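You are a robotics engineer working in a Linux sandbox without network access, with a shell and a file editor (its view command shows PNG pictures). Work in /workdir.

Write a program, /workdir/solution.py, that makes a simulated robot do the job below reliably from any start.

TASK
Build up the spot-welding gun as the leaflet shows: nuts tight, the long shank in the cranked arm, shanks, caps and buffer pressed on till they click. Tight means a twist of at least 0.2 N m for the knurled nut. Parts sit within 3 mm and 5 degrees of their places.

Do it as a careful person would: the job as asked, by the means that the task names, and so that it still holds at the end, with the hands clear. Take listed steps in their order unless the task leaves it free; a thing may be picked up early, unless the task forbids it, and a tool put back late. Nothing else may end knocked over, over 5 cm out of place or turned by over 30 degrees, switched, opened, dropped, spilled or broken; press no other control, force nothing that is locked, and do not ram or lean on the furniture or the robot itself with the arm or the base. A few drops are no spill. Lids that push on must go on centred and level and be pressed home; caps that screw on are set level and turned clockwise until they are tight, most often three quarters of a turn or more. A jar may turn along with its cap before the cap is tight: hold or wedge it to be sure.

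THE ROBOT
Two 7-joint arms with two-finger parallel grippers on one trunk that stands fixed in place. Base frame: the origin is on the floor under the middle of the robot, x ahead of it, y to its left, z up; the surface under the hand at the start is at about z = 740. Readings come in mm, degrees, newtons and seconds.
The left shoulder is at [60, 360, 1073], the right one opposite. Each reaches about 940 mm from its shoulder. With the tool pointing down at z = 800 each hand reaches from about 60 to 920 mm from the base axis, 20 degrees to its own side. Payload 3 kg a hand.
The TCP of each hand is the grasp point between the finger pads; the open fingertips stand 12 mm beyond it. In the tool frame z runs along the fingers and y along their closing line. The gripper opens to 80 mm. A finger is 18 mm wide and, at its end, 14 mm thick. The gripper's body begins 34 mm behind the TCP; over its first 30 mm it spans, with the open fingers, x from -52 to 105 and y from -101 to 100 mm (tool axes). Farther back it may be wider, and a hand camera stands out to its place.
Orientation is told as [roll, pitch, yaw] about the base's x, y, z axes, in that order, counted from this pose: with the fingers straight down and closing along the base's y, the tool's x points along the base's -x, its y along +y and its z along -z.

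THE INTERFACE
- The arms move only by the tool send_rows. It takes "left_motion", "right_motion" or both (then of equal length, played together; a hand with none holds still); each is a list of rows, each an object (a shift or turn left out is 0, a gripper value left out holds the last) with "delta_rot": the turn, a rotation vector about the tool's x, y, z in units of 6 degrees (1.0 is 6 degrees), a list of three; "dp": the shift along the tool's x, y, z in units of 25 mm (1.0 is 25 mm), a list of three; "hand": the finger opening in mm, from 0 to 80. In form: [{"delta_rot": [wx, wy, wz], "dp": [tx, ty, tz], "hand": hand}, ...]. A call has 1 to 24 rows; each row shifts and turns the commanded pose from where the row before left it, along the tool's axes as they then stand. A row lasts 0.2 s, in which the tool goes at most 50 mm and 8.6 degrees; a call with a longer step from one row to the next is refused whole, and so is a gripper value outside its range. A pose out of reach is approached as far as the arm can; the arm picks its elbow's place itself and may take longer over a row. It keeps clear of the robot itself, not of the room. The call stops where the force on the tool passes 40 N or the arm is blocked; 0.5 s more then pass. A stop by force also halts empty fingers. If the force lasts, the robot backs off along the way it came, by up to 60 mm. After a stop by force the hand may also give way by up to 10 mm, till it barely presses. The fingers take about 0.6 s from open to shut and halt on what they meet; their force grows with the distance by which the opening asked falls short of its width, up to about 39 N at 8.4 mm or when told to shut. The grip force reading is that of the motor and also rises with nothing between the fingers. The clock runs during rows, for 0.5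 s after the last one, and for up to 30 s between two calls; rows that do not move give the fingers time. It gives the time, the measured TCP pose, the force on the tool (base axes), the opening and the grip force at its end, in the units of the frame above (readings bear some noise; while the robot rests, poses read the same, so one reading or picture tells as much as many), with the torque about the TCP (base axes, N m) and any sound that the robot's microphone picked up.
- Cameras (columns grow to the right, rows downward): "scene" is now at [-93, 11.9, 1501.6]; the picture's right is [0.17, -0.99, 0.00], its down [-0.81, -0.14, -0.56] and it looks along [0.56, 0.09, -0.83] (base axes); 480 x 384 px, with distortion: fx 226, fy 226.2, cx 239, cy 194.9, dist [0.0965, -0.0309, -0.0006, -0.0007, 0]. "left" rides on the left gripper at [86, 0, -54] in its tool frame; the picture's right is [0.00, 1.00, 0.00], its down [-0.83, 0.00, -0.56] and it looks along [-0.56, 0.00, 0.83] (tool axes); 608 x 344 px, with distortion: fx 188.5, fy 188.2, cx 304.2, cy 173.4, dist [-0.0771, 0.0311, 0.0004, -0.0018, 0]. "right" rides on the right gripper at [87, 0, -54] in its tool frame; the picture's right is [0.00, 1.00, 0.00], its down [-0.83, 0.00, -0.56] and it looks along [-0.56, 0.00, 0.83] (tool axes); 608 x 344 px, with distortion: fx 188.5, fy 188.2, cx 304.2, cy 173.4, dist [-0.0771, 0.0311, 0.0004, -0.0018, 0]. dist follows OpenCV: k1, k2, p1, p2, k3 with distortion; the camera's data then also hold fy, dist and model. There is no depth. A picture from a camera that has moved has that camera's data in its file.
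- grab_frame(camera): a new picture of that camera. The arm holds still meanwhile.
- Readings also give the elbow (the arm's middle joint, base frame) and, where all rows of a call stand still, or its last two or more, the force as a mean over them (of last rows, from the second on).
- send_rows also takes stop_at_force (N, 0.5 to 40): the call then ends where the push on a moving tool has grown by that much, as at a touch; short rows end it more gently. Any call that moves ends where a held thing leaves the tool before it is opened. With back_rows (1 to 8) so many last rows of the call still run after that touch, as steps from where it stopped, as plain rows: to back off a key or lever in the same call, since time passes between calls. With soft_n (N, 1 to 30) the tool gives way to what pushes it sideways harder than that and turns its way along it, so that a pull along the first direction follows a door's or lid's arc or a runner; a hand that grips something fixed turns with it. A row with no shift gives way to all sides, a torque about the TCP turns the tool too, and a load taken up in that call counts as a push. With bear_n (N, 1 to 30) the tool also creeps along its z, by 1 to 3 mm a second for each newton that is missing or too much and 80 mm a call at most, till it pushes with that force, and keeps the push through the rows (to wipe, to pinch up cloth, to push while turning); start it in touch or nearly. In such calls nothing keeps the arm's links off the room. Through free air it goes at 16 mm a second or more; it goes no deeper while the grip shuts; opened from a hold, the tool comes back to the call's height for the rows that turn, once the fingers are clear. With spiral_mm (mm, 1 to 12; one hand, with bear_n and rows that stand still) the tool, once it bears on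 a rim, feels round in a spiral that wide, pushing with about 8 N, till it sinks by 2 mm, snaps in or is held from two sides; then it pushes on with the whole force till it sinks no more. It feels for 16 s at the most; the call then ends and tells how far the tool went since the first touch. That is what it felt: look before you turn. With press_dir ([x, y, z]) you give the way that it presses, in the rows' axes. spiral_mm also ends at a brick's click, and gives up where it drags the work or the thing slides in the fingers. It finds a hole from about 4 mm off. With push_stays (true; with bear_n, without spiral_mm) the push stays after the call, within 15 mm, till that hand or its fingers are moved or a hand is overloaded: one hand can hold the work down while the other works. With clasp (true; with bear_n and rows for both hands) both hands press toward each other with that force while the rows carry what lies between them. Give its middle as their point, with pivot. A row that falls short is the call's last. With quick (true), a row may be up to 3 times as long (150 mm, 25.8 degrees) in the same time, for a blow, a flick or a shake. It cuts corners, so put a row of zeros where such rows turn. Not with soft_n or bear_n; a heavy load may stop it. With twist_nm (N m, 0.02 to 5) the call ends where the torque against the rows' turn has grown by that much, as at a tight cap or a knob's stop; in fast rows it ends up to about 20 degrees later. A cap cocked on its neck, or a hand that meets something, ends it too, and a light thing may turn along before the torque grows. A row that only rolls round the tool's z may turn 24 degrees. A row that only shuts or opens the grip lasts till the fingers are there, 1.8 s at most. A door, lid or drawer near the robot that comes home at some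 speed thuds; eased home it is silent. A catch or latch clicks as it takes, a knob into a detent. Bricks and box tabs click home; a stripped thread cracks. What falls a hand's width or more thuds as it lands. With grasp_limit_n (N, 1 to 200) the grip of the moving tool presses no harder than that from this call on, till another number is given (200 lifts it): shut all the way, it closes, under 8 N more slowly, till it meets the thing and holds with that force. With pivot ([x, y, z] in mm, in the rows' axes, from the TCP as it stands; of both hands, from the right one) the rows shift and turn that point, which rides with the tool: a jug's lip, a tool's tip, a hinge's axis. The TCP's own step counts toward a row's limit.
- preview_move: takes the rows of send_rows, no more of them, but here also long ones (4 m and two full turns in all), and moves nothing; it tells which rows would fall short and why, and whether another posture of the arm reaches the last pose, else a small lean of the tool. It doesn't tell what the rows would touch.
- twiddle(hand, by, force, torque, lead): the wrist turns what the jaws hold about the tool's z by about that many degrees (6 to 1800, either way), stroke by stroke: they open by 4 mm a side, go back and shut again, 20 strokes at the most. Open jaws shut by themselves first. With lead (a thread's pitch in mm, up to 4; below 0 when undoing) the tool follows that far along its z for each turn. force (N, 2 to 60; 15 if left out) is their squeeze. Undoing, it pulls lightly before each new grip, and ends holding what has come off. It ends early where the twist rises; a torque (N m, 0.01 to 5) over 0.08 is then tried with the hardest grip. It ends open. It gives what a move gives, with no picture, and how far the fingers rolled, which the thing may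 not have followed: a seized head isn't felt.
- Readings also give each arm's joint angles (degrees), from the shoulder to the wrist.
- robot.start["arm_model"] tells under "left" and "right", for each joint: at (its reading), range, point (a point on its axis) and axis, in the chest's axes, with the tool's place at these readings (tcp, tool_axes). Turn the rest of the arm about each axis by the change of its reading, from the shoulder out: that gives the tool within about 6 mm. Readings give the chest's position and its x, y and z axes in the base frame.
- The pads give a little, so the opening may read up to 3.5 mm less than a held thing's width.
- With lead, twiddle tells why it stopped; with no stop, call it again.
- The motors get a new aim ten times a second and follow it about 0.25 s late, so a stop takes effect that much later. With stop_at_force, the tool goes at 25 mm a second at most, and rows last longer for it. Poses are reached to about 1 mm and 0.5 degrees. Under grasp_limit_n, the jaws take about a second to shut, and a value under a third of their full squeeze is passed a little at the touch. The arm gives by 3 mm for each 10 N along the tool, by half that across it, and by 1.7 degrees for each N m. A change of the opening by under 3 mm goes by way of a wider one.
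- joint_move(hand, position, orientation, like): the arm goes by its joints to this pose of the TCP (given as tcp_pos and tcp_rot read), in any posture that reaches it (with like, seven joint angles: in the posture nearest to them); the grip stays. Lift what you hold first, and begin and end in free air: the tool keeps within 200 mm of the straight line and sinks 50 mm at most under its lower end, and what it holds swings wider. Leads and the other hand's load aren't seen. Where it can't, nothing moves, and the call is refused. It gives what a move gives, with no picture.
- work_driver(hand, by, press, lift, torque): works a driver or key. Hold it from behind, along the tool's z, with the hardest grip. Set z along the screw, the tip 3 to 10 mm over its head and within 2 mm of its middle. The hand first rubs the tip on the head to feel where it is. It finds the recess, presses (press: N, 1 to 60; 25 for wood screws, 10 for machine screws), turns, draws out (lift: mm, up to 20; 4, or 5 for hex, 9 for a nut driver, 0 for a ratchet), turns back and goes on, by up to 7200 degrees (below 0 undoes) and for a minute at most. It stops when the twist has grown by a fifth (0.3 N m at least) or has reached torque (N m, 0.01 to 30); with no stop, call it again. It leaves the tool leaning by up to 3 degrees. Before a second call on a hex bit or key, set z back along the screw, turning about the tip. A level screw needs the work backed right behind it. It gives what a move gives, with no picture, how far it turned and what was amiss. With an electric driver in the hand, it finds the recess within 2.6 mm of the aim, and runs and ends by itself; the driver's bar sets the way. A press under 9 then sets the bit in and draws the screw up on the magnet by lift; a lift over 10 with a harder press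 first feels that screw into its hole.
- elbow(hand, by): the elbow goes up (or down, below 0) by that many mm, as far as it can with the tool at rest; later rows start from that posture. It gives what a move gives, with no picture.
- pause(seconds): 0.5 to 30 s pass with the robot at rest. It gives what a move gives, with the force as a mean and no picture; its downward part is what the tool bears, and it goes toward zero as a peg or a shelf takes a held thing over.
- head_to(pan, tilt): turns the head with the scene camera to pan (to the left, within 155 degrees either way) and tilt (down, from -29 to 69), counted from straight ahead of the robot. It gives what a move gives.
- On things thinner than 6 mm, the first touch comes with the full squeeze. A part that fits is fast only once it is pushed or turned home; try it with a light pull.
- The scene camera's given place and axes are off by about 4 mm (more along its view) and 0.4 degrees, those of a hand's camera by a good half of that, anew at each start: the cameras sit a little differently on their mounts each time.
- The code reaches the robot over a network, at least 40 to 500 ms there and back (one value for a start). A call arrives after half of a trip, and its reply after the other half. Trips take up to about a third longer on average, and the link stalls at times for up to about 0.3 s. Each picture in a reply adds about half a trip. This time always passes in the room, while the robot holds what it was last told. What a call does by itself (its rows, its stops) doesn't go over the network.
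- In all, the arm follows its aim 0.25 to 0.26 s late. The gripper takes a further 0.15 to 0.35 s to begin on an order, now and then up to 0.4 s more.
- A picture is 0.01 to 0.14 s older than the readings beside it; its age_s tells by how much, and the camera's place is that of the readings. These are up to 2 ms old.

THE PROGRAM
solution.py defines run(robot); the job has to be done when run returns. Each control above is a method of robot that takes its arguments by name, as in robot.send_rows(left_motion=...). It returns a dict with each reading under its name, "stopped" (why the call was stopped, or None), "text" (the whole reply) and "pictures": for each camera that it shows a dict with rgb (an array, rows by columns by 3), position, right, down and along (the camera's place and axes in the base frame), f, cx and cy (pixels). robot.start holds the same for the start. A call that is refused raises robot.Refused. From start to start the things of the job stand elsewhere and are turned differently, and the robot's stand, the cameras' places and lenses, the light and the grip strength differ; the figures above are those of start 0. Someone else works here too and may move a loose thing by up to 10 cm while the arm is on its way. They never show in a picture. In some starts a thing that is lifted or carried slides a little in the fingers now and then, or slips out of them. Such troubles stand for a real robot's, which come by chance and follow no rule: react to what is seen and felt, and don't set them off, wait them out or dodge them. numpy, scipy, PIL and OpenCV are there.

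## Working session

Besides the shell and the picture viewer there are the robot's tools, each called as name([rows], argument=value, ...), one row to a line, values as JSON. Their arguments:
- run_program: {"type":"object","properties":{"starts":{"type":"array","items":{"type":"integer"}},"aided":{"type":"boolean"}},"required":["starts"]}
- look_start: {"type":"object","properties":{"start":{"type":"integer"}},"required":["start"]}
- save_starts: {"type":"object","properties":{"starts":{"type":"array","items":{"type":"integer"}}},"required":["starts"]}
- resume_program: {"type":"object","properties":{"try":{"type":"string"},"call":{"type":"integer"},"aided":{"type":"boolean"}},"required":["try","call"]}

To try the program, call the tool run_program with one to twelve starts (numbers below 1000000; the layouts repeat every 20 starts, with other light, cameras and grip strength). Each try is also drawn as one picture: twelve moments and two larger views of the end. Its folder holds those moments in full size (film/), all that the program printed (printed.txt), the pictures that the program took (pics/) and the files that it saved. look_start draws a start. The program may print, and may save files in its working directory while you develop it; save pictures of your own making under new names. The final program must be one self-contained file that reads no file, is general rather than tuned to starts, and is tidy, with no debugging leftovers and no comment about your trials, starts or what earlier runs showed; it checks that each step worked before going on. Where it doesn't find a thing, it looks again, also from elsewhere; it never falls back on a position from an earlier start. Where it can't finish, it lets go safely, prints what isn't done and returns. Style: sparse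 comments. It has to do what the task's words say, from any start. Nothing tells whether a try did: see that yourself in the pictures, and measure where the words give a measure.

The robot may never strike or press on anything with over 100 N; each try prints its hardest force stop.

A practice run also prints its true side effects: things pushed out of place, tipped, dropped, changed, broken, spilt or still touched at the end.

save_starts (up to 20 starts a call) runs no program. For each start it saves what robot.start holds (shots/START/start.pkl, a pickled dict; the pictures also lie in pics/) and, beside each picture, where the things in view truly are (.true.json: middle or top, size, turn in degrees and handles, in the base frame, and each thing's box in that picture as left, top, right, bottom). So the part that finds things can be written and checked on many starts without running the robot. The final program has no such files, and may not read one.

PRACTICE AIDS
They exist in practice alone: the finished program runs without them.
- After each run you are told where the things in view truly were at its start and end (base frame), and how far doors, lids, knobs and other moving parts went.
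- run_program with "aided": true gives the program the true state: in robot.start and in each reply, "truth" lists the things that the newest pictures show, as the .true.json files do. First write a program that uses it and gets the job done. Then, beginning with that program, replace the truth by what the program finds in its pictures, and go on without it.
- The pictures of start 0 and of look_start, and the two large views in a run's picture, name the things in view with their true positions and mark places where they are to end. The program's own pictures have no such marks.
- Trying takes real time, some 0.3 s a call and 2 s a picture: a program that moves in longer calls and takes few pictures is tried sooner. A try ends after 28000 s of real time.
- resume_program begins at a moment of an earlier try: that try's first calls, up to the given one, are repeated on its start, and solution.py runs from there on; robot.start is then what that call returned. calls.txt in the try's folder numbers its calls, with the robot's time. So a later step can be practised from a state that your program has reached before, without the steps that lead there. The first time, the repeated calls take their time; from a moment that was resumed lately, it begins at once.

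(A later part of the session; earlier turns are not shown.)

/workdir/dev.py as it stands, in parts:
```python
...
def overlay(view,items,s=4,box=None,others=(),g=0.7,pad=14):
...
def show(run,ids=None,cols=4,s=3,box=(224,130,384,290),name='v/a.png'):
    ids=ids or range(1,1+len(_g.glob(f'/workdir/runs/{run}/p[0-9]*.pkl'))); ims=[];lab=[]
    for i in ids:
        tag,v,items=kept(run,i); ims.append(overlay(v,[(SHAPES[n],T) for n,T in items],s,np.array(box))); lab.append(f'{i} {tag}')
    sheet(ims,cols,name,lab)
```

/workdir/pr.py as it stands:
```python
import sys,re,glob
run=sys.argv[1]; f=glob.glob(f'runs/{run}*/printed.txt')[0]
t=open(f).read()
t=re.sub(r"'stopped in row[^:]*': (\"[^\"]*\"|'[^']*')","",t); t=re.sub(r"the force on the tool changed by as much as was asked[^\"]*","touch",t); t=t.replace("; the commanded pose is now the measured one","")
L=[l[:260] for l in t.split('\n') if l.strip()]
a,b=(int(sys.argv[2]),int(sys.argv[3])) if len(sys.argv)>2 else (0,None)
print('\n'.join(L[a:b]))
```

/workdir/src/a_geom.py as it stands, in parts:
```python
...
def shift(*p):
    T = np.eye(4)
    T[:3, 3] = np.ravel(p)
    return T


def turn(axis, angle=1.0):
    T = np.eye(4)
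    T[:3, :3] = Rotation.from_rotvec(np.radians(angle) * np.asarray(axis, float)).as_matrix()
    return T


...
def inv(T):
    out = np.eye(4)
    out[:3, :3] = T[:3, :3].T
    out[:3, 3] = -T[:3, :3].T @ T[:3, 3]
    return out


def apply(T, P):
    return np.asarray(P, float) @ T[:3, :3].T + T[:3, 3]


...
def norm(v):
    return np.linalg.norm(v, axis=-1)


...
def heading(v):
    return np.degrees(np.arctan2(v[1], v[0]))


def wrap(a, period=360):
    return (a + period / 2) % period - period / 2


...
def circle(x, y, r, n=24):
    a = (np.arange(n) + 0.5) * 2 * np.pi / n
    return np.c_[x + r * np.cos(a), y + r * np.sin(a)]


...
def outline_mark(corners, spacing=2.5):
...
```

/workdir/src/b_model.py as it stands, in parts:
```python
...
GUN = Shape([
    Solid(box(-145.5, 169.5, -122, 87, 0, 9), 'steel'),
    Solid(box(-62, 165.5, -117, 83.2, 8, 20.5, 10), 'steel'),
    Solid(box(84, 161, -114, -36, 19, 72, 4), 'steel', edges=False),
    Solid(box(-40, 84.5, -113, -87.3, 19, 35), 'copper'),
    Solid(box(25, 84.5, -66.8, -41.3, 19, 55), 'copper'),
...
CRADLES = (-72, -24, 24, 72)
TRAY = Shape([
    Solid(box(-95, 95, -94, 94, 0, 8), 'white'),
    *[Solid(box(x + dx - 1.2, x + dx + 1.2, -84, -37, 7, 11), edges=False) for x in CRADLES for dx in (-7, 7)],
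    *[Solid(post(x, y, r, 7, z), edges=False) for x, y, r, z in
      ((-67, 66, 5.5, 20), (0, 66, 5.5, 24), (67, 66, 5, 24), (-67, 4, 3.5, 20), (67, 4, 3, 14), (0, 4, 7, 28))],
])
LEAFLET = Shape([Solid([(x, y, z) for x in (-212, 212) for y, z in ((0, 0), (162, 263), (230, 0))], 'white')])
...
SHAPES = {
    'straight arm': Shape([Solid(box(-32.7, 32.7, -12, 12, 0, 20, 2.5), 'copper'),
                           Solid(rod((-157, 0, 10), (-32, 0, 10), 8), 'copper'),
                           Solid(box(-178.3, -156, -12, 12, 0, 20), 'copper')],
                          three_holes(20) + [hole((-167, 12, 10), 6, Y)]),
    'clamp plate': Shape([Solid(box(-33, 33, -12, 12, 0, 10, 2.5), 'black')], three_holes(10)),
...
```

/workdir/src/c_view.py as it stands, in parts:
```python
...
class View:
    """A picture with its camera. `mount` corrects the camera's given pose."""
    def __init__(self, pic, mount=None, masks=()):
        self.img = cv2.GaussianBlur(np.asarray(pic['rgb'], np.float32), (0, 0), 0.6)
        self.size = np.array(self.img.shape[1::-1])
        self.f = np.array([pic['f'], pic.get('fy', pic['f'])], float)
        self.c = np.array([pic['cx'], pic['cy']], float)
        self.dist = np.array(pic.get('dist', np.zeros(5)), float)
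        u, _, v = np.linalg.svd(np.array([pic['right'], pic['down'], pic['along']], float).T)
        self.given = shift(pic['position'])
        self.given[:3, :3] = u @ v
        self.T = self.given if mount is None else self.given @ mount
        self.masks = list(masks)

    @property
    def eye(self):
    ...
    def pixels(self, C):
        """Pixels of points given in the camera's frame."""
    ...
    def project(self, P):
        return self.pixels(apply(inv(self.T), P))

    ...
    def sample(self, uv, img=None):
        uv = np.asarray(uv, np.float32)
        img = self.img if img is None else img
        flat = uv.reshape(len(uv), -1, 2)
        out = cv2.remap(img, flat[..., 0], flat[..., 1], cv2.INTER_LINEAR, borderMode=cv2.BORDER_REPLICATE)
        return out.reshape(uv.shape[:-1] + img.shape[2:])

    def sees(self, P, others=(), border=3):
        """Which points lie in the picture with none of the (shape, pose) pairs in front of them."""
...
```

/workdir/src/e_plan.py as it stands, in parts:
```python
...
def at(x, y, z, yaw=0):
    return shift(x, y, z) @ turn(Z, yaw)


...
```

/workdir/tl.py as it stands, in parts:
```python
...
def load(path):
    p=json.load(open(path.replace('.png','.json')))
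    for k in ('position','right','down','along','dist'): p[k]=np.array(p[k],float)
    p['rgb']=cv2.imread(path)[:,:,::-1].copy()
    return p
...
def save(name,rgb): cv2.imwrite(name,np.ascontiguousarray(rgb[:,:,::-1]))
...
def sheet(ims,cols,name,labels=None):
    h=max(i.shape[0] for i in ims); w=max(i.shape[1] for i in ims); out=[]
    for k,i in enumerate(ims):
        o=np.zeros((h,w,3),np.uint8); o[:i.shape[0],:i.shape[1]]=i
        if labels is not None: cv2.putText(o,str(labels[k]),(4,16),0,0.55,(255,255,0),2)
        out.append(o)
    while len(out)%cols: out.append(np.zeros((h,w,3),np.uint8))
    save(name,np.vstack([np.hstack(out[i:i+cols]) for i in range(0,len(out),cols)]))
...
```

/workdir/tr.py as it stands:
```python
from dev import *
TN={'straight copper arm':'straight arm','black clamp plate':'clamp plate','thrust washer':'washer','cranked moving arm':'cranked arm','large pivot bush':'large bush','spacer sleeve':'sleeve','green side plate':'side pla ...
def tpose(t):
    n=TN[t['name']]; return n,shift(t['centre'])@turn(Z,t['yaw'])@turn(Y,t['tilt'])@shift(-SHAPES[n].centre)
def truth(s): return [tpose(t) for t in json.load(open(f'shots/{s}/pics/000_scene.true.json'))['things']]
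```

View /workdir/runs/008_start0/film.png

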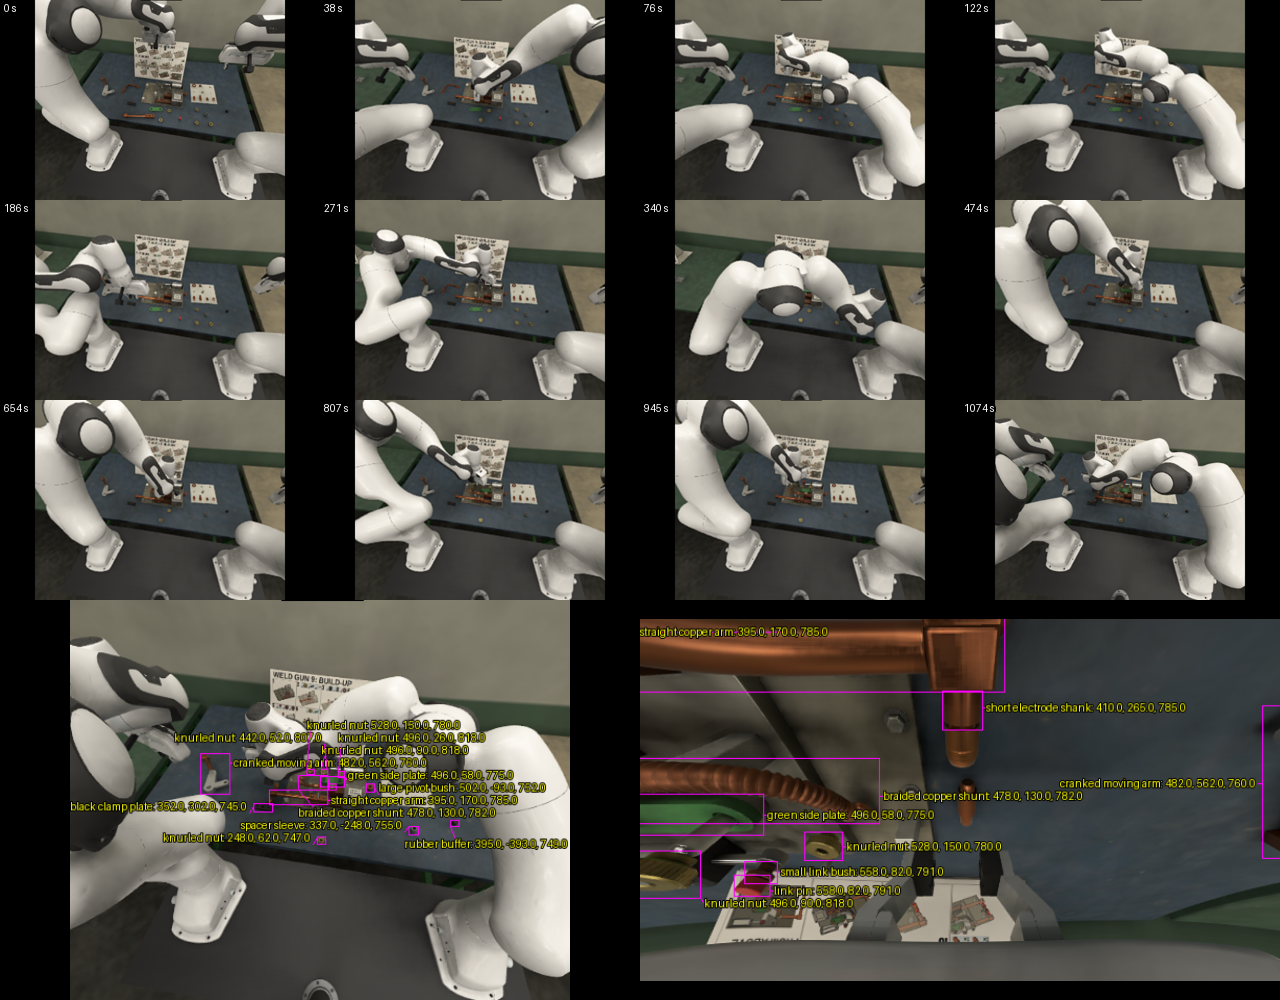

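```bash
cd /workdir; grep -a -E "\[(487|529)\]" runs/008_start0/printed.txt | sed 's/stopped in row[^;]*;//g' | cut -c1-420; python3 pr.py 008 0 400 | sed -n '94,122p' | cut -c1-150; python3 -c "
from dev import *
show('008_start0',list(range(16,21))+list(range(31,36))+list(range(49,72)),cols=7,s=2,box=(234,110,374,270))"
```

```text
  [487] send_rows {'bear_n': 25 'spiral_mm': 3} t988.6 [419.9 265.4 793.5] r[-0.2 19.1 0.8] F[2.9 -0.7 -2.0] M[0.02 0.01 -0.1] gap 14.6 gf 39.0 {'stopped': ' the commanded pose is now the measured one' 'the left tool went since the first touch': '[-15.0 1.8 1.5]' 'heard': 'snap' ' the commanded pose is now the measured one'}
  [529] send_rows {'bear_n': 25 'spiral_mm': 3} t1044.8 [429.0 265.2 793.2] r[0.6 -1.3 -0.3] F[3.6 1.1 -0.4] M[0.03 0.0 0.08] gap 14.9 gf 38.9 {'stopped': ' the commanded pose is now the measured one' 'the right tool went since the first touch': '[-5.1 1.2 0.2]' ' the commanded pose is now the measured one'}
 settled [-2.54  0.16 14.74] drop 0.0
  [249] send_rows {'stop_at_force': 5} t610.5 [439.3 52.0 827.8] r[0.5 -0.2 -74.9] F[0.0 1.1 -1.0] M[-0.02 -0.02 0.02] gap 24.0 gf 38.9 {'stopped': "s
  depth [-2.84  0.46 13.44]
  [251] send_rows {'bear_n': 8 'spiral_mm': 3} t615.1 [442.3 50.0 819.3] r[0.6 -0.2 -74.9] F[0.1 -0.5 -0.2] M[0.0 0.02 0.01] gap 24.0 gf 39.0 {'stoppe
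  depth [ 0.16 -1.54  4.94]
  stroke 0 9 280 of 280 sum 280 t 626.7 F [2.  0.8 2.3] M [0.04, -0.09, 0.0] gap 25.2 18.7 [ 0.37  0.25 -1.4 ]
  stroke 1 9 280 of 280 sum 560 t 637.4 F [2.5 0.1 0.3] M [0.0, 0.02, -0.05] gap 25.2 19.1 [ 0.97 -0.05 -0.83]
  stroke 2 6.5 280 of 280 sum 840 t 648.0 F [2.1 2.  4.5] M [0.1, -0.03, 0.03] gap 24.1 13.3 [ 0.07  0.75 -0.15]
  stroke 3 6.5 280 of 280 sum 1121 t 659.1 F [-0.1  3.1  0.7] M [0.0, 0.03, -0.03] gap 24.4 14.2 [ 0.17  0.75 -0.88]
  stroke 4 6.5 280 of 280 sum 1401 t 669.9 F [2.7 0.1 0. ] M [0.04, -0.05, -0.02] gap 24.6 18.0 [ 0.27  0.55 -1.11]
  stroke 5 4.5 280 of 280 sum 1681 t 680.9 F [ 2.6 -0.5 -0.3] M [0.02, -0.08, 0.02] gap 24.8 16.8 [ 0.27  0.45 -1.04]
  stroke 6 4.5 280 of 280 sum 1962 t 691.5 F [2.7 0.2 0.4] M [0.05, -0.05, 0.0] gap 25.7 16.6 [ 0.67  0.15 -0.76]
  stroke 7 9 70 of 70 sum 2032 t 701.1 F [-1.2  3.2  0.6] M [0.01, -0.01, -0.04] gap 24.9 18.6 [ 0.17  0.35 -0.69]
  stroke 8 9 70 of 70 sum 2102 t 708.1 F [-1.1 -0.2  2.1] M [0.02, -0.06, 0.0] gap 24.5 14.0 [ 0.17  0.55 -0.64]
  [306] send_rows {'twist_nm': 0.15} t715.2 [441.7 52.0 817.3] r[0.1 0.1 -103.0] F[1.9 -2.1 -0.2] M[-0.02 -0.01 -0.05] gap 24.4 gf 15.0 {'stopped': 's
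  stroke 9 9 49 of 70 sum 2151 t 715.2 F [ 1.9 -2.1 -0.2] M [-0.02, -0.01, -0.05] gap 24.4 15.0 [-0.03  0.35 -0.3 ]
  [307] send_rows {} t716.5 [441.7 52.1 817.3] r[0.1 0.1 -102.8] F[0.0 0.5 0.0] M[0.01 0.02 0.03] gap 34.6 gf 0.1 
  [308] send_rows {} t717.7 [441.7 51.7 817.4] r[-0.2 0.0 -53.4] F[-0.9 -0.1 0.1] M[-0.01 0.02 -0.01] gap 34.6 gf 0.0 
  [309] send_rows {} t719.1 [442.4 51.6 817.4] r[-0.1 0.0 -53.6] F[1.8 1.6 1.1] M[0.05 0.0 0.02] gap 25.2 gf 39.0 
  [310] send_rows {'twist_nm': 0.35} t723.6 [442.1 52.1 817.4] r[0.0 0.0 -77.0] F[1.0 -0.7 0.1] M[0.04 -0.01 -0.11] gap 24.2 gf 39.2 {'stopped': 'stop
  end z off 1.4 0.60 99 call 313
nut ('left', 0, 20) seen off [ 0.33 -0.41  0.  ] 0.77 99 q [  9.  23.  41. 144. -77.  33. -46.]
 grasped 0.53 99 gap 25.2 off [-0.21 -0.52  0.41] [0.07 0.2  0.03] F [-0.4 -0.3  0.6]
  load F [-0.6 -0.4 -0.6] M [0.0, 0.0, 0.02] q [ -3.  27.  26. 120.  -5.  54.  26.]
 carried: gun off [ 0.3  -0.95] 0.65 451 moved [ 0.17 -0.14] 6dof [ 0.09 -0.1  -0.39] [ 0.13  1.36 -0.  ] 0.56 92
 settled [ 0.33  0.07 18.11] drop 0.0
  [329] send_rows {'stop_at_force': 5} t752.3 [529.2 149.3 813.8] r[0.1 19.9 0.3] F[-0.1 0.2 -0.7] M[-0.01 -0.02 0.03] gap 25.2 gf 38.8 
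  depth [-0.57  0.37 -0.89]
  stroke 0 9 280 of 280 sum 280 t 765.4 F [-0.1  0.3  0.2] M [-0.03, 0.0, 0.01] gap 20.9 0.1 [-1.45 -0.03 -1.5 ]
```

View /workdir/v/a.png

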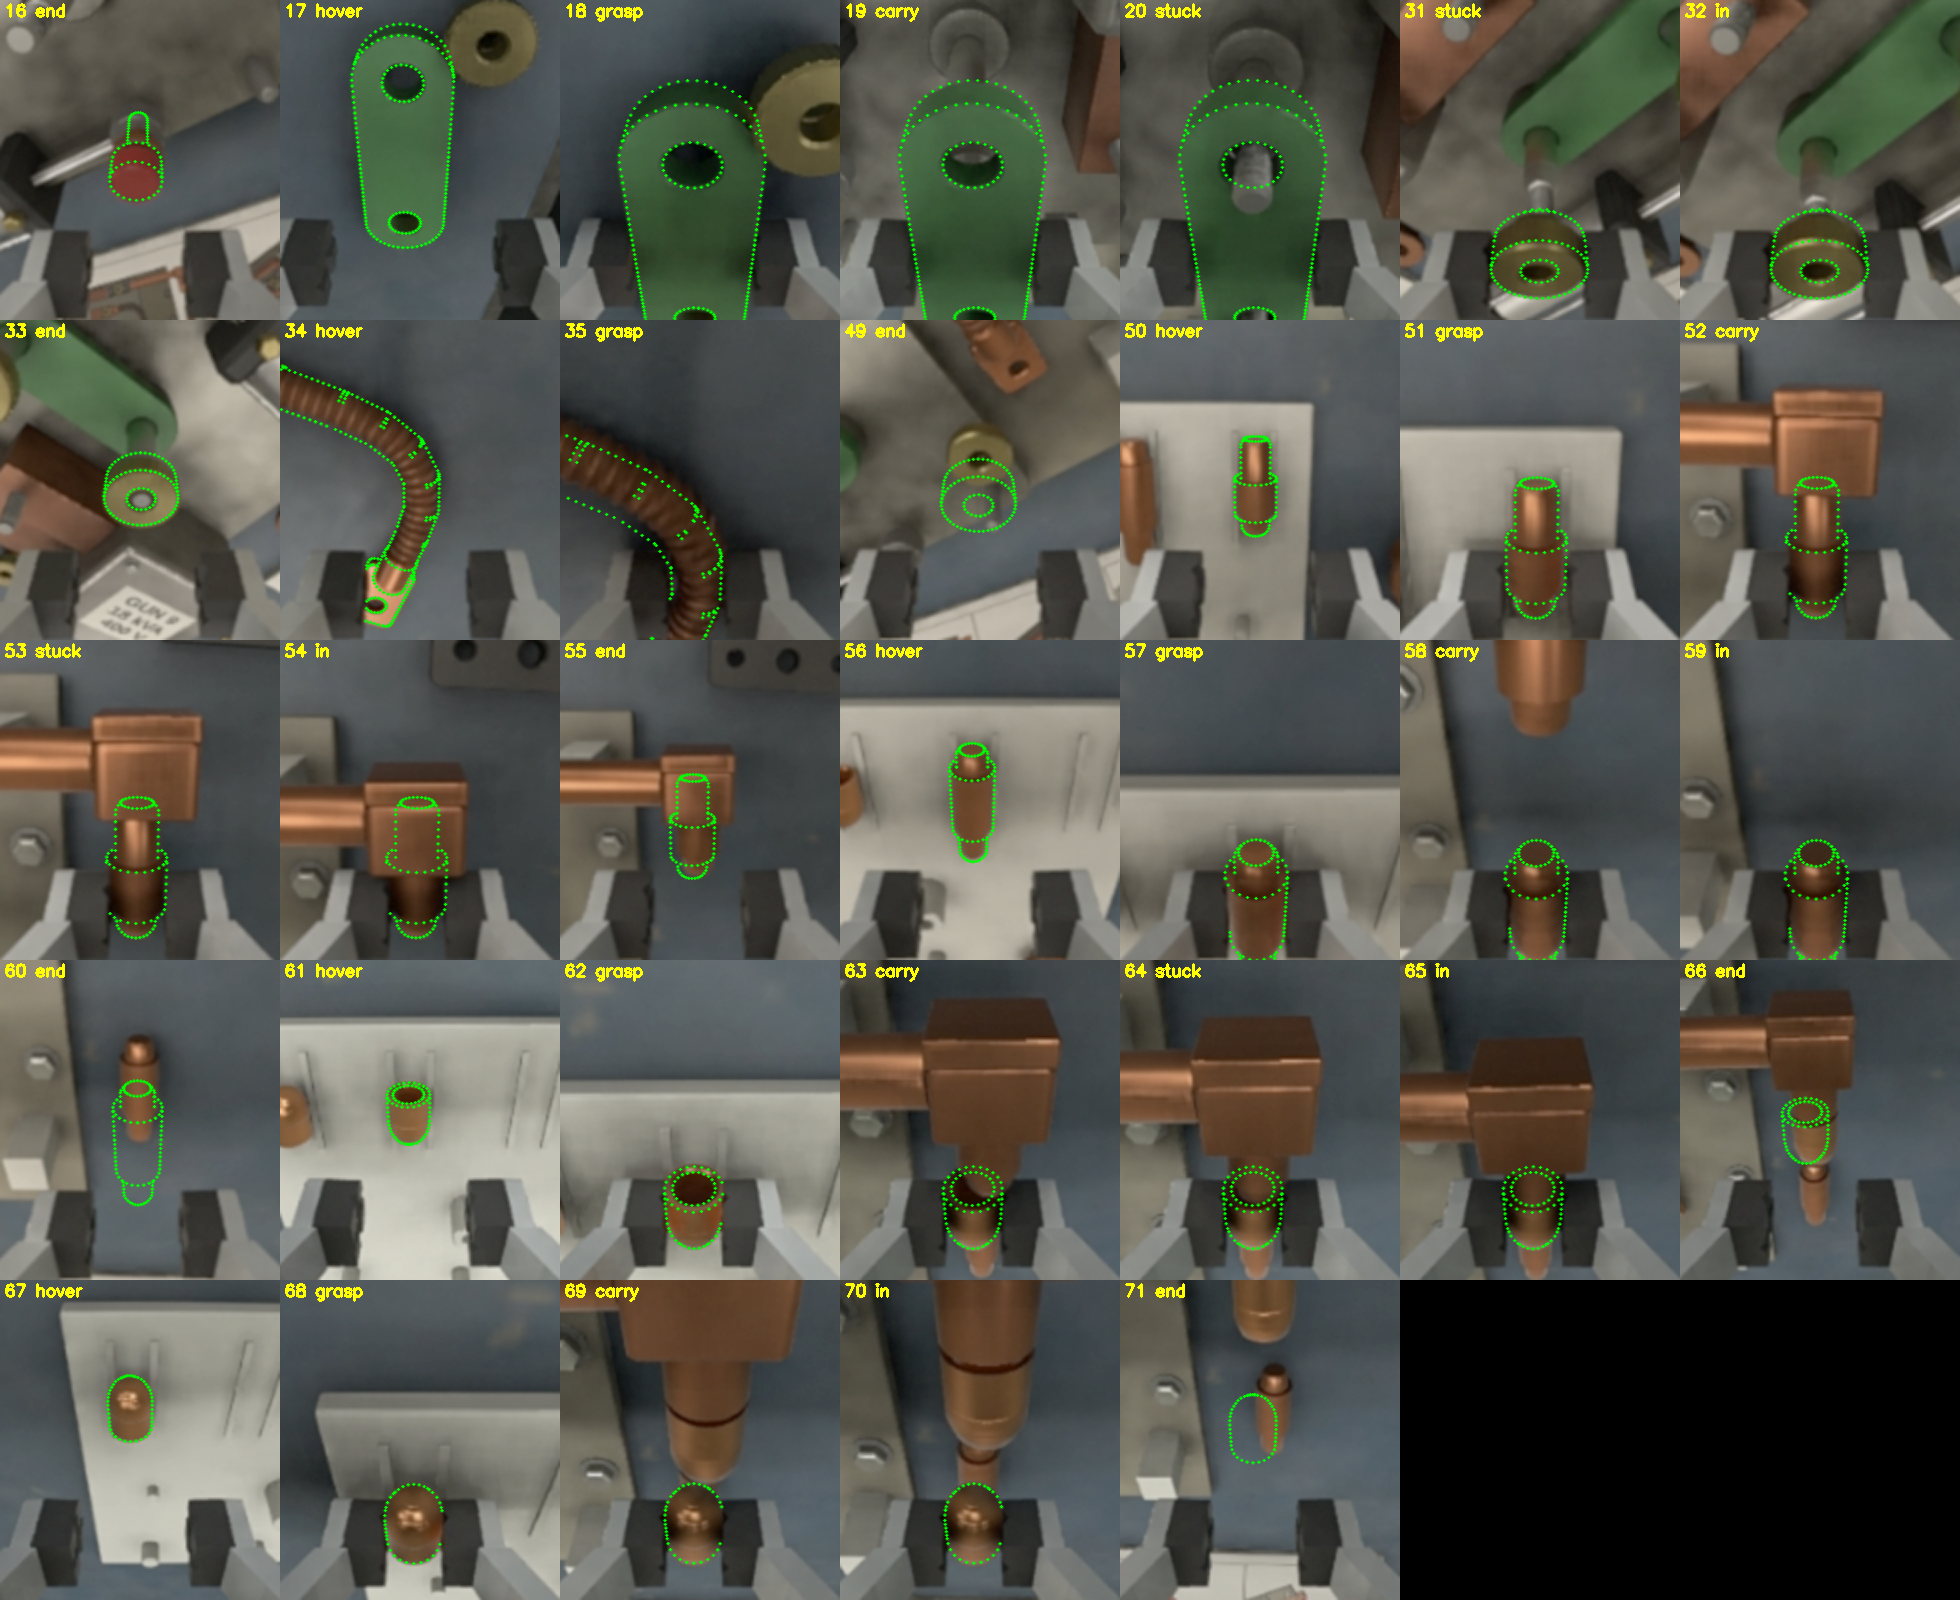

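```bash
cd /workdir
cat > t.py <<'E'
from tr import *
import collections
S=collections.defaultdict(list); tabs=[]
for s in range(20):
    items=truth(s)
    for cam in ('left','right','scene'):
        v=View(load(f'shots/{s}/pics/000_{cam}.png'))
        if cam!='scene': v.size=np.array([608,215])
        g=np.array([(x,y,740) for x in range(420,900,10) for y in range(-400,700,10)],float); g=g[v.sees(g)]
        col=v.sample(v.project(g)[:,None])[:,0]; ch=np.log(col[:,2]+3)-np.log(col[:,0]+3)
        tab=np.median(col[ch>np.percentile(ch,60)],0); tabs.append((s,cam,tab))
        if cam=='scene': continue
        for n,T in items:
            for so in SHAPES[n].solids:
                if so.paint and v.sees(apply(T,so.centre)[None],border=12)[0] and norm(v.eye-T[:3,3])<480 and so.radius>9:
                    P=so.centre+(so.points-so.centre)*0.7; P=apply(T,P); c=v.sample(v.project(P)[:,None])[:,0]
                    S[(so.paint,n)].append(np.log((c+4)/(tab+4)))
for s,cam,t in tabs[:24]: print(s,cam,t.round(),end=' | ')
print()
W,H=1500,900; im=np.full((H,W,3),255,np.uint8)
cols={'copper':(220,90,0),'brown':(120,60,20),'brass':(190,190,0),'red':(255,0,0),'green':(0,170,0),'black':(0,0,0),'grey':(130,130,130),'silver':(0,150,255)}
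for (p,n),L in S.items():
    L=np.vstack(L); a=L[:,0]-L[:,1]; b=L[:,1]-L[:,2]; l=L.mean(1)
    print(p,n,len(L),'a',np.percentile(a,[15,50,85]),'b',np.percentile(b,[15,50,85]),'l',np.percentile(l,[15,50,85]))
    for x,y,z in list(zip(a,b,l))[::2]:
        cv2.circle(im,(int(300+x*300),int(700-y*500)),1,cols[p],-1); cv2.circle(im,(int(1000+(x+y)*200),int(350-z*250)),1,cols[p],-1)
cv2.drawMarker(im,(300,700),(255,0,255)); cv2.drawMarker(im,(1000,350),(255,0,255))
save('v/a.png',im)
E
python3 t.py
```

```text
Traceback (most recent call last):
  File "/workdir/t.py", line 5, in <module>
    items=truth(s)
  File "/workdir/tr.py", line 5, in truth
    def truth(s): return [tpose(t) for t in json.load(open(f'shots/{s}/pics/000_scene.true.json'))['things']]
                          ~~~~~^^^
  File "/workdir/tr.py", line 4, in tpose
    n=TN[t['name']]; return n,shift(t['centre'])@turn(Z,t['yaw'])@turn(Y,t['tilt'])@shift(-SHAPES[n].centre)
      ~~^^^^^^^^^^^
KeyError: 'short electrode shank'
```

View /workdir/v/a.png

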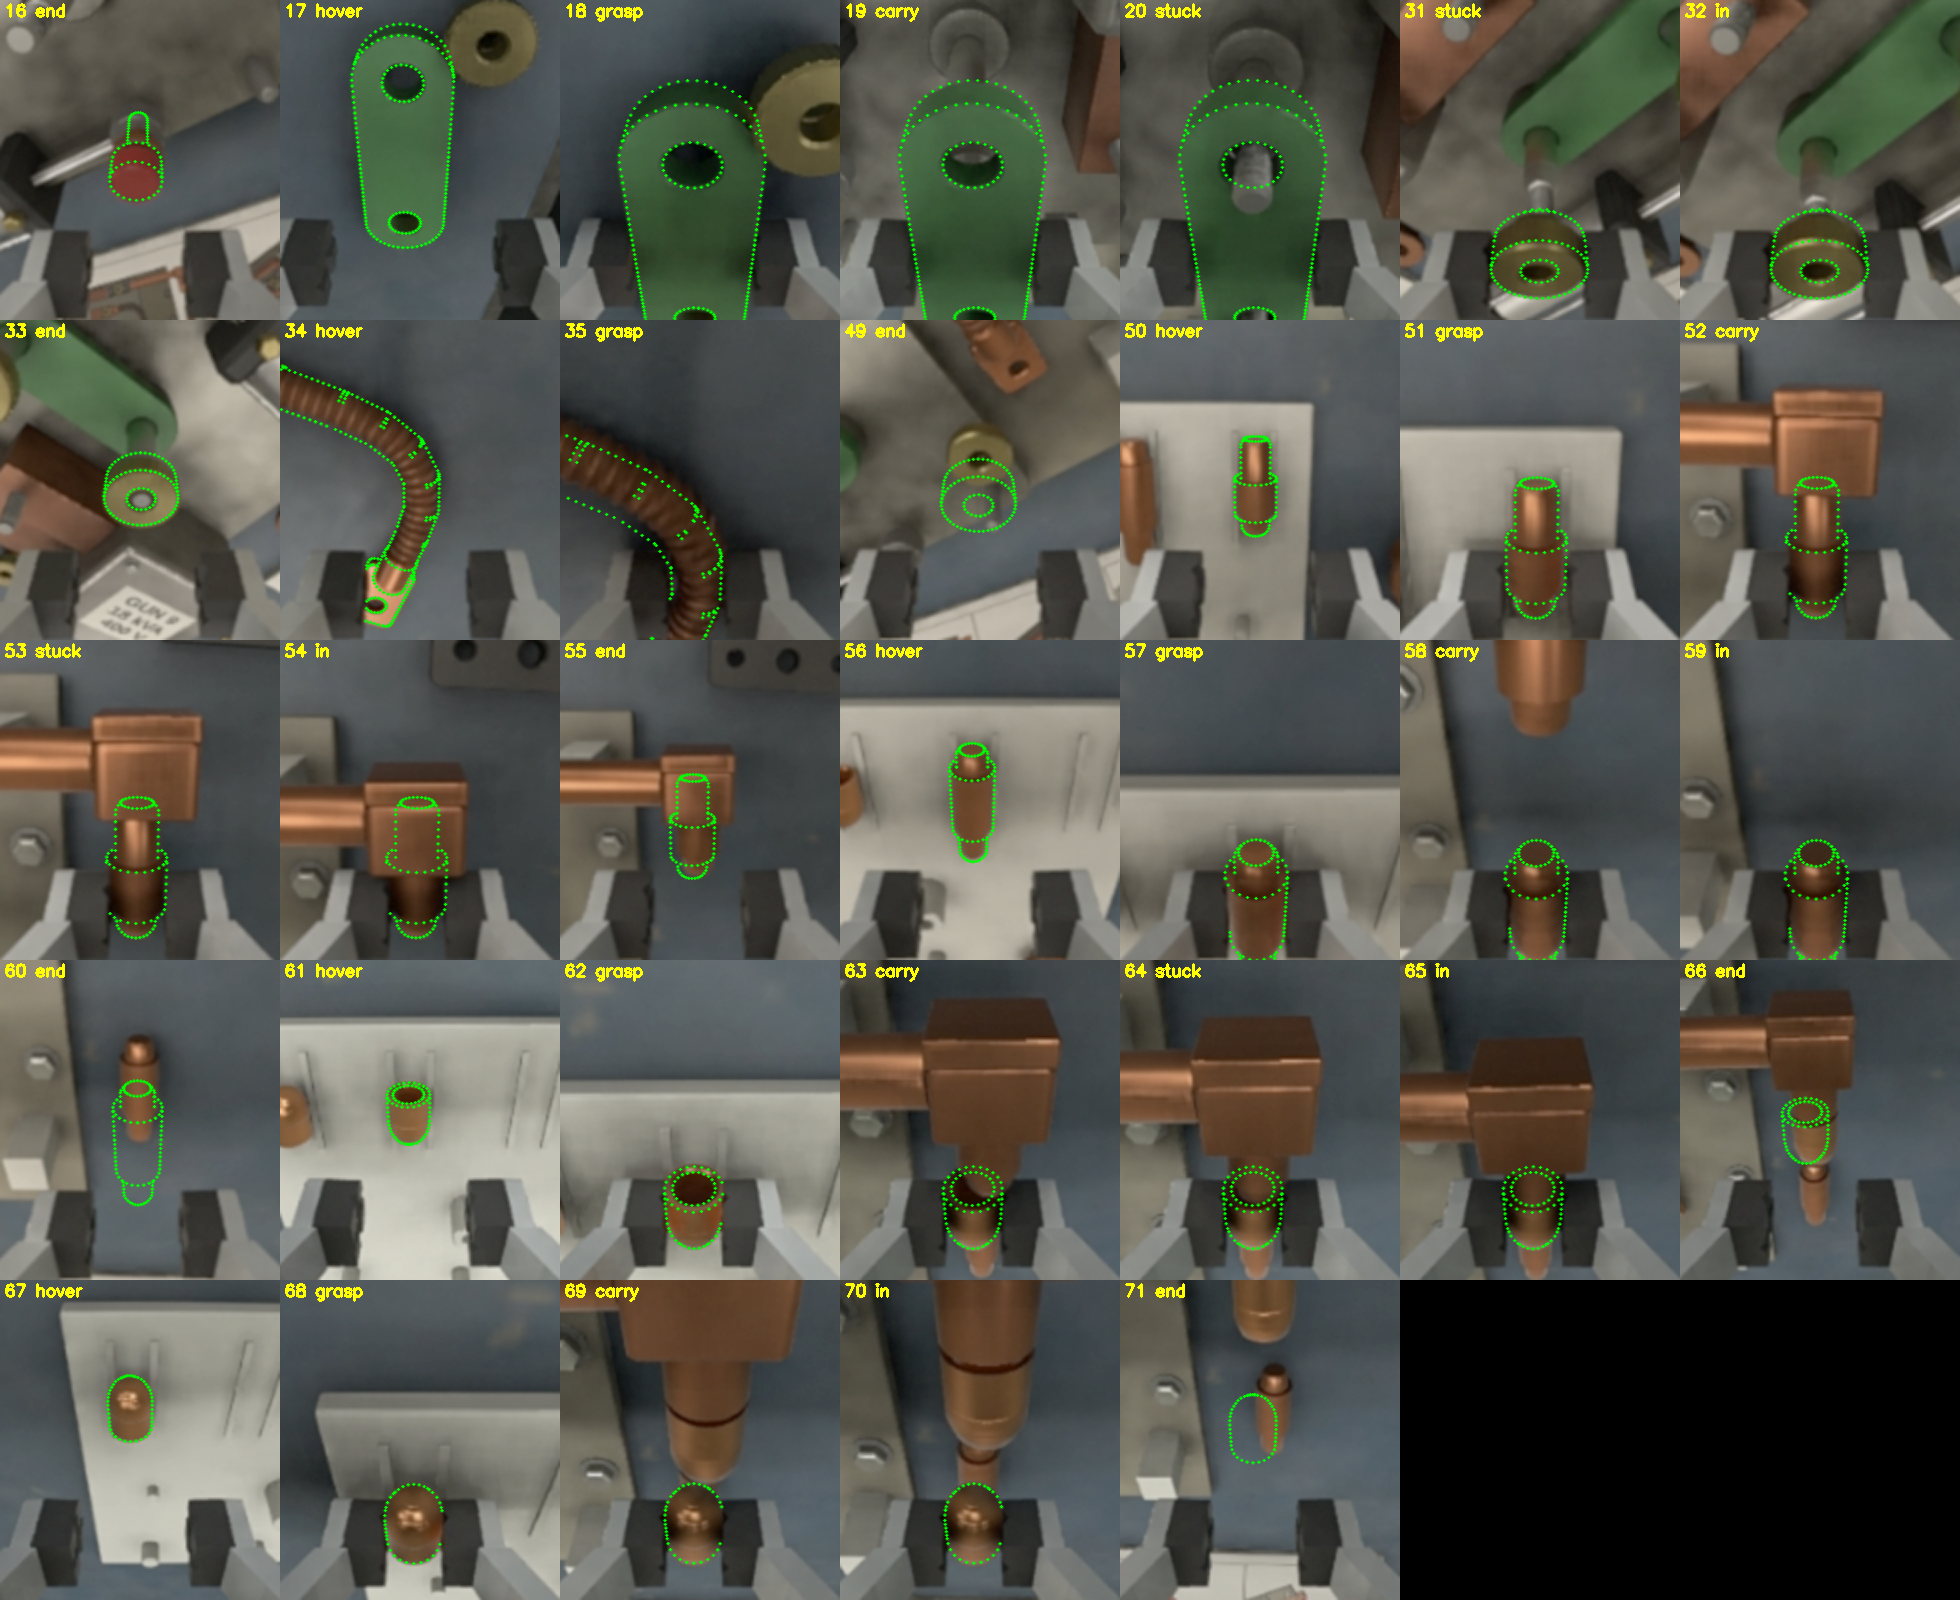

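```bash
cd /workdir; python3 - <<'E'
s=open('tr.py').read()
s=s.replace("['things']]","['things'] if t['name'] in TN]")
open('tr.py','w').write(s)
E
sed -i 's/for s,cam,t in tabs\[:24\]/for s,cam,t in tabs[:18]/' t.py; python3 t.py
```

```text
0 left [60. 67. 70.] | 0 right [60. 70. 75.] | 0 scene [56. 65. 67.] | 1 left [56. 64. 70.] | 1 right [58. 64. 65.] | 1 scene [58. 64. 66.] | 2 left [69. 81. 89.] | 2 right [62. 72. 77.] | 2 scene [56. 66. 72.] | 3 left [65. 76. 83.] | 3 right [51. 65. 73.] | 3 scene [50. 58. 66.] | 4 left [70. 73. 73.] | 4 right [71. 81. 85.] | 4 scene [56. 63. 64.] | 5 left [57. 66. 76.] | 5 right [52. 59. 65.] | 5 scene [56. 68. 75.] | 
brown washer 1056 a [0.34 0.46 0.51] b [0.27 0.36 0.41] l [0.08 0.19 0.35]
brown large bush 1392 a [0.43 0.49 0.58] b [0.29 0.37 0.52] l [-0.52 -0.05  0.19]
copper shunt 3664 a [0.43 0.56 0.61] b [0.26 0.42 0.49] l [-0.48 -0.24  0.08]
grey sleeve 432 a [0.09 0.13 0.14] b [0.1  0.14 0.16] l [-0.57  0.1   0.6 ]
brown small bush 528 a [0.25 0.43 0.52] b [0.18 0.31 0.4 ] l [-0.17  0.06  0.2 ]
brass nut 2592 a [0.2  0.23 0.24] b [0.42 0.51 0.58] l [-0.04  0.34  0.74]
black buffer 792 a [0.06 0.12 0.15] b [0.04 0.1  0.12] l [-0.75 -0.35 -0.16]
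copper straight arm 440 a [0.49 0.58 0.64] b [0.4  0.47 0.54] l [-0.39  0.18  0.72]
black clamp plate 416 a [0.11 0.15 0.16] b [0.11 0.14 0.15] l [-0.6  -0.33 -0.2 ]
green side plate 528 a [-0.37 -0.28 -0.22] b [0.44 0.52 0.61] l [-0.58  0.07  0.22]
red pin 576 a [0.51 0.88 1.  ] b [0.09 0.13 0.16] l [-0.1   0.14  0.29]
silver cranked arm 416 a [0.13 0.14 0.15] b [0.12 0.13 0.14] l [-0.12  0.59  0.87]
copper cranked arm 168 a [0.14 0.42 0.63] b [0.13 0.28 0.54] l [-0.5   0.02  0.79]
```

View /workdir/v/a.png

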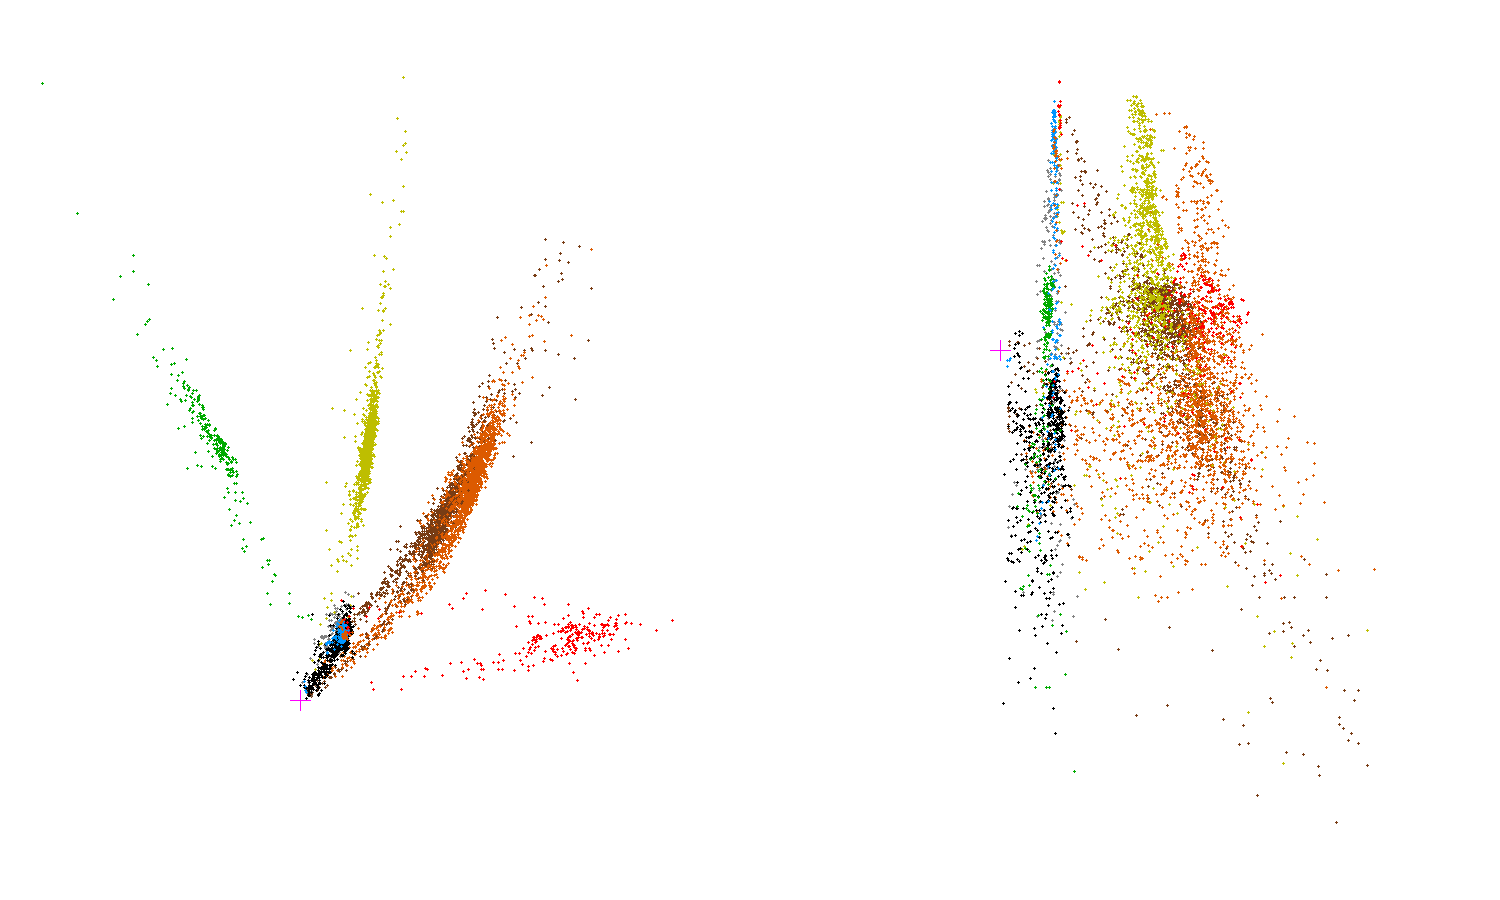

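```bash
cd /workdir; cat > src/g_find.py <<'E'


# ---------------------------------------------------------------- finding things

BENCH_LEVEL = 740
HUES = {'red': (0, 13), 'copper': (37, 13), 'brown': (36, 13), 'brass': (76, 13), 'green': (137, 22)}


def ramp(v, low, high):
    return np.clip((v - low) / (high - low), 0, 1)


def level_grid(x0, x1, y0, y1, z, step):
    x, y = np.meshgrid(np.arange(x0, x1 + 1e-6, step), np.arange(y0, y1 + 1e-6, step), indexing='ij')
    return np.stack([x, y, np.full_like(x, z)], -1)


def bench_colour(views):
    P = level_grid(300, 850, -450, 700, BENCH_LEVEL, 10).reshape(-1, 3)
    colours = np.vstack([v.sample(v.project(P[v.sees(P)])) for v in views if v.sees(P).any()])
    blueness = np.log(colours[:, 2] + 4) - np.log(colours[:, 0] + 4)
    return np.median(colours[blueness > np.percentile(blueness, 60)], 0)


def paint_map(view, paint):
    """How well each pixel matches a paint, with the bench's blue as the white balance."""
    if paint not in view.paints:
        r, g, b = np.log((view.img + 4) / (view.balance + 4)).transpose(2, 0, 1)
        light, u, v = (r + g + b) / 3, r - g - 0.14, g - b - 0.135
        strength = ramp(np.hypot(u, v), 0.12, 0.26)
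        blue = ramp(-(u + v) * 0.707, 0.05, 0.13) * (1 - ramp(np.abs(u - v), 0.12, 0.25))
        if paint in HUES:
            hue, width = HUES[paint]
            out = strength * np.exp(-0.5 * (wrap(np.degrees(np.arctan2(v, u)) - hue) / width) ** 4)
        elif paint == 'bench':
            out = blue
        else:
            shade = {'black': ramp(-light, -0.1, 0.15), 'white': ramp(light, 0.3, 0.6), 'silver': ramp(light, -0.1, 0.3)}
            out = (1 - blue) * (1 - strength) * shade.get(paint, 1)
        view.paints[paint] = out.astype(np.float32)
    return view.paints[paint]


def probe_search(views, probes, poses):
    """The pose at which groups of points (paint, weight, points) fall best on their paints."""
    poses = np.array(poses)
    total = np.zeros(len(poses))
    for view, (paint, weight, P) in itertools.product(views, probes):
        placed = inv(view.T) @ poses
        uv = view.pixels(np.einsum('nij,pj->npi', placed[:, :3, :3], P) + placed[:, None, :3, 3])
        inside = ((uv > 0) & (uv < view.size - 1)).all(-1)
        total += weight * np.where(inside, view.sample(uv, paint_map(view, paint)), 0.3).mean(1)
    return poses[total.argmax()]


def pose_grid(centre, reach, step, turns):
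    offsets = level_grid(-reach[0], reach[0], -reach[1], reach[1], 0, step).reshape(-1, 3)
    poses = np.repeat([centre @ turn(Z, a) for a in turns], len(offsets), 0)
    poses[:, :3, 3] += np.tile(offsets, (len(turns), 1))
    return poses


def rim(x0, x1, y0, y1, z=0, spacing=25):
    return outline_mark([(x0, y0, z), (x1, y0, z), (x1, y1, z), (x0, y1, z)], spacing)[0]


def leaflet_points(u, t):
    return np.array([(a, 162 * b, 263 * b) for a in u for b in t])


GUN_PROBES = [('steel', 1, rim(-138, 160, -114, 79, 9)), ('bench', 1, rim(-156, 180, -133, 98)),
              ('copper', 0.4, np.array([(x, -100, 35) for x in range(-30, 75, 12)] + [(x, -54, 55) for x in (32, 55, 75)]))]
TRAY_PROBES = [('white', 1, rim(-88, 88, -87, 87, 8)), ('white', -1, rim(-104, 104, -103, 103, 4)),
               ('copper', 0.3, np.array([(x, y, 16) for x in CRADLES for y in (-65, -57)]))]
LEAFLET_PROBES = [('white', 1, np.vstack([leaflet_points(range(-200, 201, 25), [0.02]),
                                          leaflet_points((-205, 205), np.arange(0.05, 1, 0.1))])),
                  ('white', -1, np.vstack([leaflet_points(range(-200, 201, 25), [-0.04]),
                                           leaflet_points((-224, 224), np.arange(0.05, 1, 0.1))]))]


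def coarse_pose(views, probes, guess, reach, turns):
    T = probe_search(views, probes, pose_grid(guess, reach, 12, range(-turns, turns + 1, 6)))
    return probe_search(views, probes, pose_grid(T, (12, 12), 3, np.arange(-6, 6.1, 1.5)))


def find_fixtures(views):
    gun = coarse_pose(views, GUN_PROBES, at(620, 100, BENCH_LEVEL, -90), (300, 300), 24)
    tray = coarse_pose(views, TRAY_PROBES, gun @ shift(330, 0, 0), (200, 180), 30)
    leaflet = coarse_pose(views, LEAFLET_PROBES, gun @ shift(-40, 160, 0), (90, 200), 24)
    return gun, tray, leaflet
E
python3 - <<'E'
s=open('/workdir/src/c_view.py').read()
s=s.replace("        self.masks = list(masks)\n","        self.masks = list(masks)\n        self.balance, self.paints = None, {}\n")
s=s.replace('''        flat = uv.reshape(len(uv), -1, 2)
        out = cv2.remap(img, flat[..., 0], flat[..., 1], cv2.INTER_LINEAR, borderMode=cv2.BORDER_REPLICATE)
        return out.reshape(uv.shape[:-1] + img.shape[2:])''','''        count = uv.size // 2
        flat = np.resize(uv, (count // 1024 + 1, min(count + 1, 1024), 2))
        out = cv2.remap(img, flat, None, cv2.INTER_LINEAR, borderMode=cv2.BORDER_REPLICATE)
        return out.reshape((-1,) + img.shape[2:])[:count].reshape(uv.shape[:-1] + img.shape[2:])''')
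open('/workdir/src/c_view.py','w').write(s)
E
cat > t.py <<'E'
from tr import *
ims=[]; out={}
for s in range(20):
    v=View(load(f'shots/{s}/pics/000_scene.png')); v.balance=bench_colour([v]); t=time.time()
    g,tr,lf=find_fixtures([v]); out[s]=g,tr,lf
    f=lambda T:'%4.0f %4.0f %4.0f'%(T[0,3],T[1,3],heading(T[:3,0]))
    print(s,f(g),'|',f(inv(g)@tr),'|',f(inv(g)@lf),'%.1fs'%(time.time()-t))
    c=v.project(g[:3,3]).astype(int); ims.append(overlay(v,[(GUN,g),(TRAY,tr),(LEAFLET,lf)],2,np.array([c[0]-75,max(0,c[1]-115),c[0]+115,c[1]+40])))
sheet(ims,5,'v/a.png',list(range(20))); pickle.dump(out,open('fix.pkl','wb'))
E
python3 t.py
```

```text
0  509   97  -90 |  327   49    4 |  -59  142    0 3.4s
1  641  190  -90 |  318  -32    0 |  -11  169    0 3.0s
2  548   46  -92 |  319  -23    1 |   51  180    9 3.0s
3  542  145  -90 |  318  -29    2 |   19  142  -10 3.2s
4  503  100  -92 |  346  -47   10 | -115  128    2 3.2s
5  554  199  -92 |  351   -7    2 |  -59  148   13 2.9s
6  557   94  -92 |  327  -14    3 |   13  167   -2 3.3s
7  743  241  -90 |  342  -23   -3 |   67  178    2 3.2s
8  647  205  -92 |  332  -59   -5 |    7  176   10 2.9s
9  545   97  -92 |  295  -21    6 | -139  139    8 3.1s
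10  641  244  -92 |  316  -26    2 |  -69  183   -6 2.8s
11  491  145  -92 |  319  -50   -0 |   94  167    9 2.9s
12  599  136  -90 |  315  -32    0 |  -77  172   -3 3.3s
13  641   97  -92 |  316  -29    2 |  -62  156    3 3.1s
14  497  193  -90 |  315  -35    0 |   88  166    5 3.5s
15  545   34  -93 |  316  -15    3 | -102  130    5 3.5s
16  593   88  -92 |  318  -17   -0 |  -36  181   -9 3.1s
17  542  145  -90 |  324  -11    2 |   52  178    3 3.1s
18  590  145  -90 |  315  -26    0 |  -80  130    8 3.4s
19  650   91  -90 |  300  -35   -8 |   85  169    9 3.0s
```

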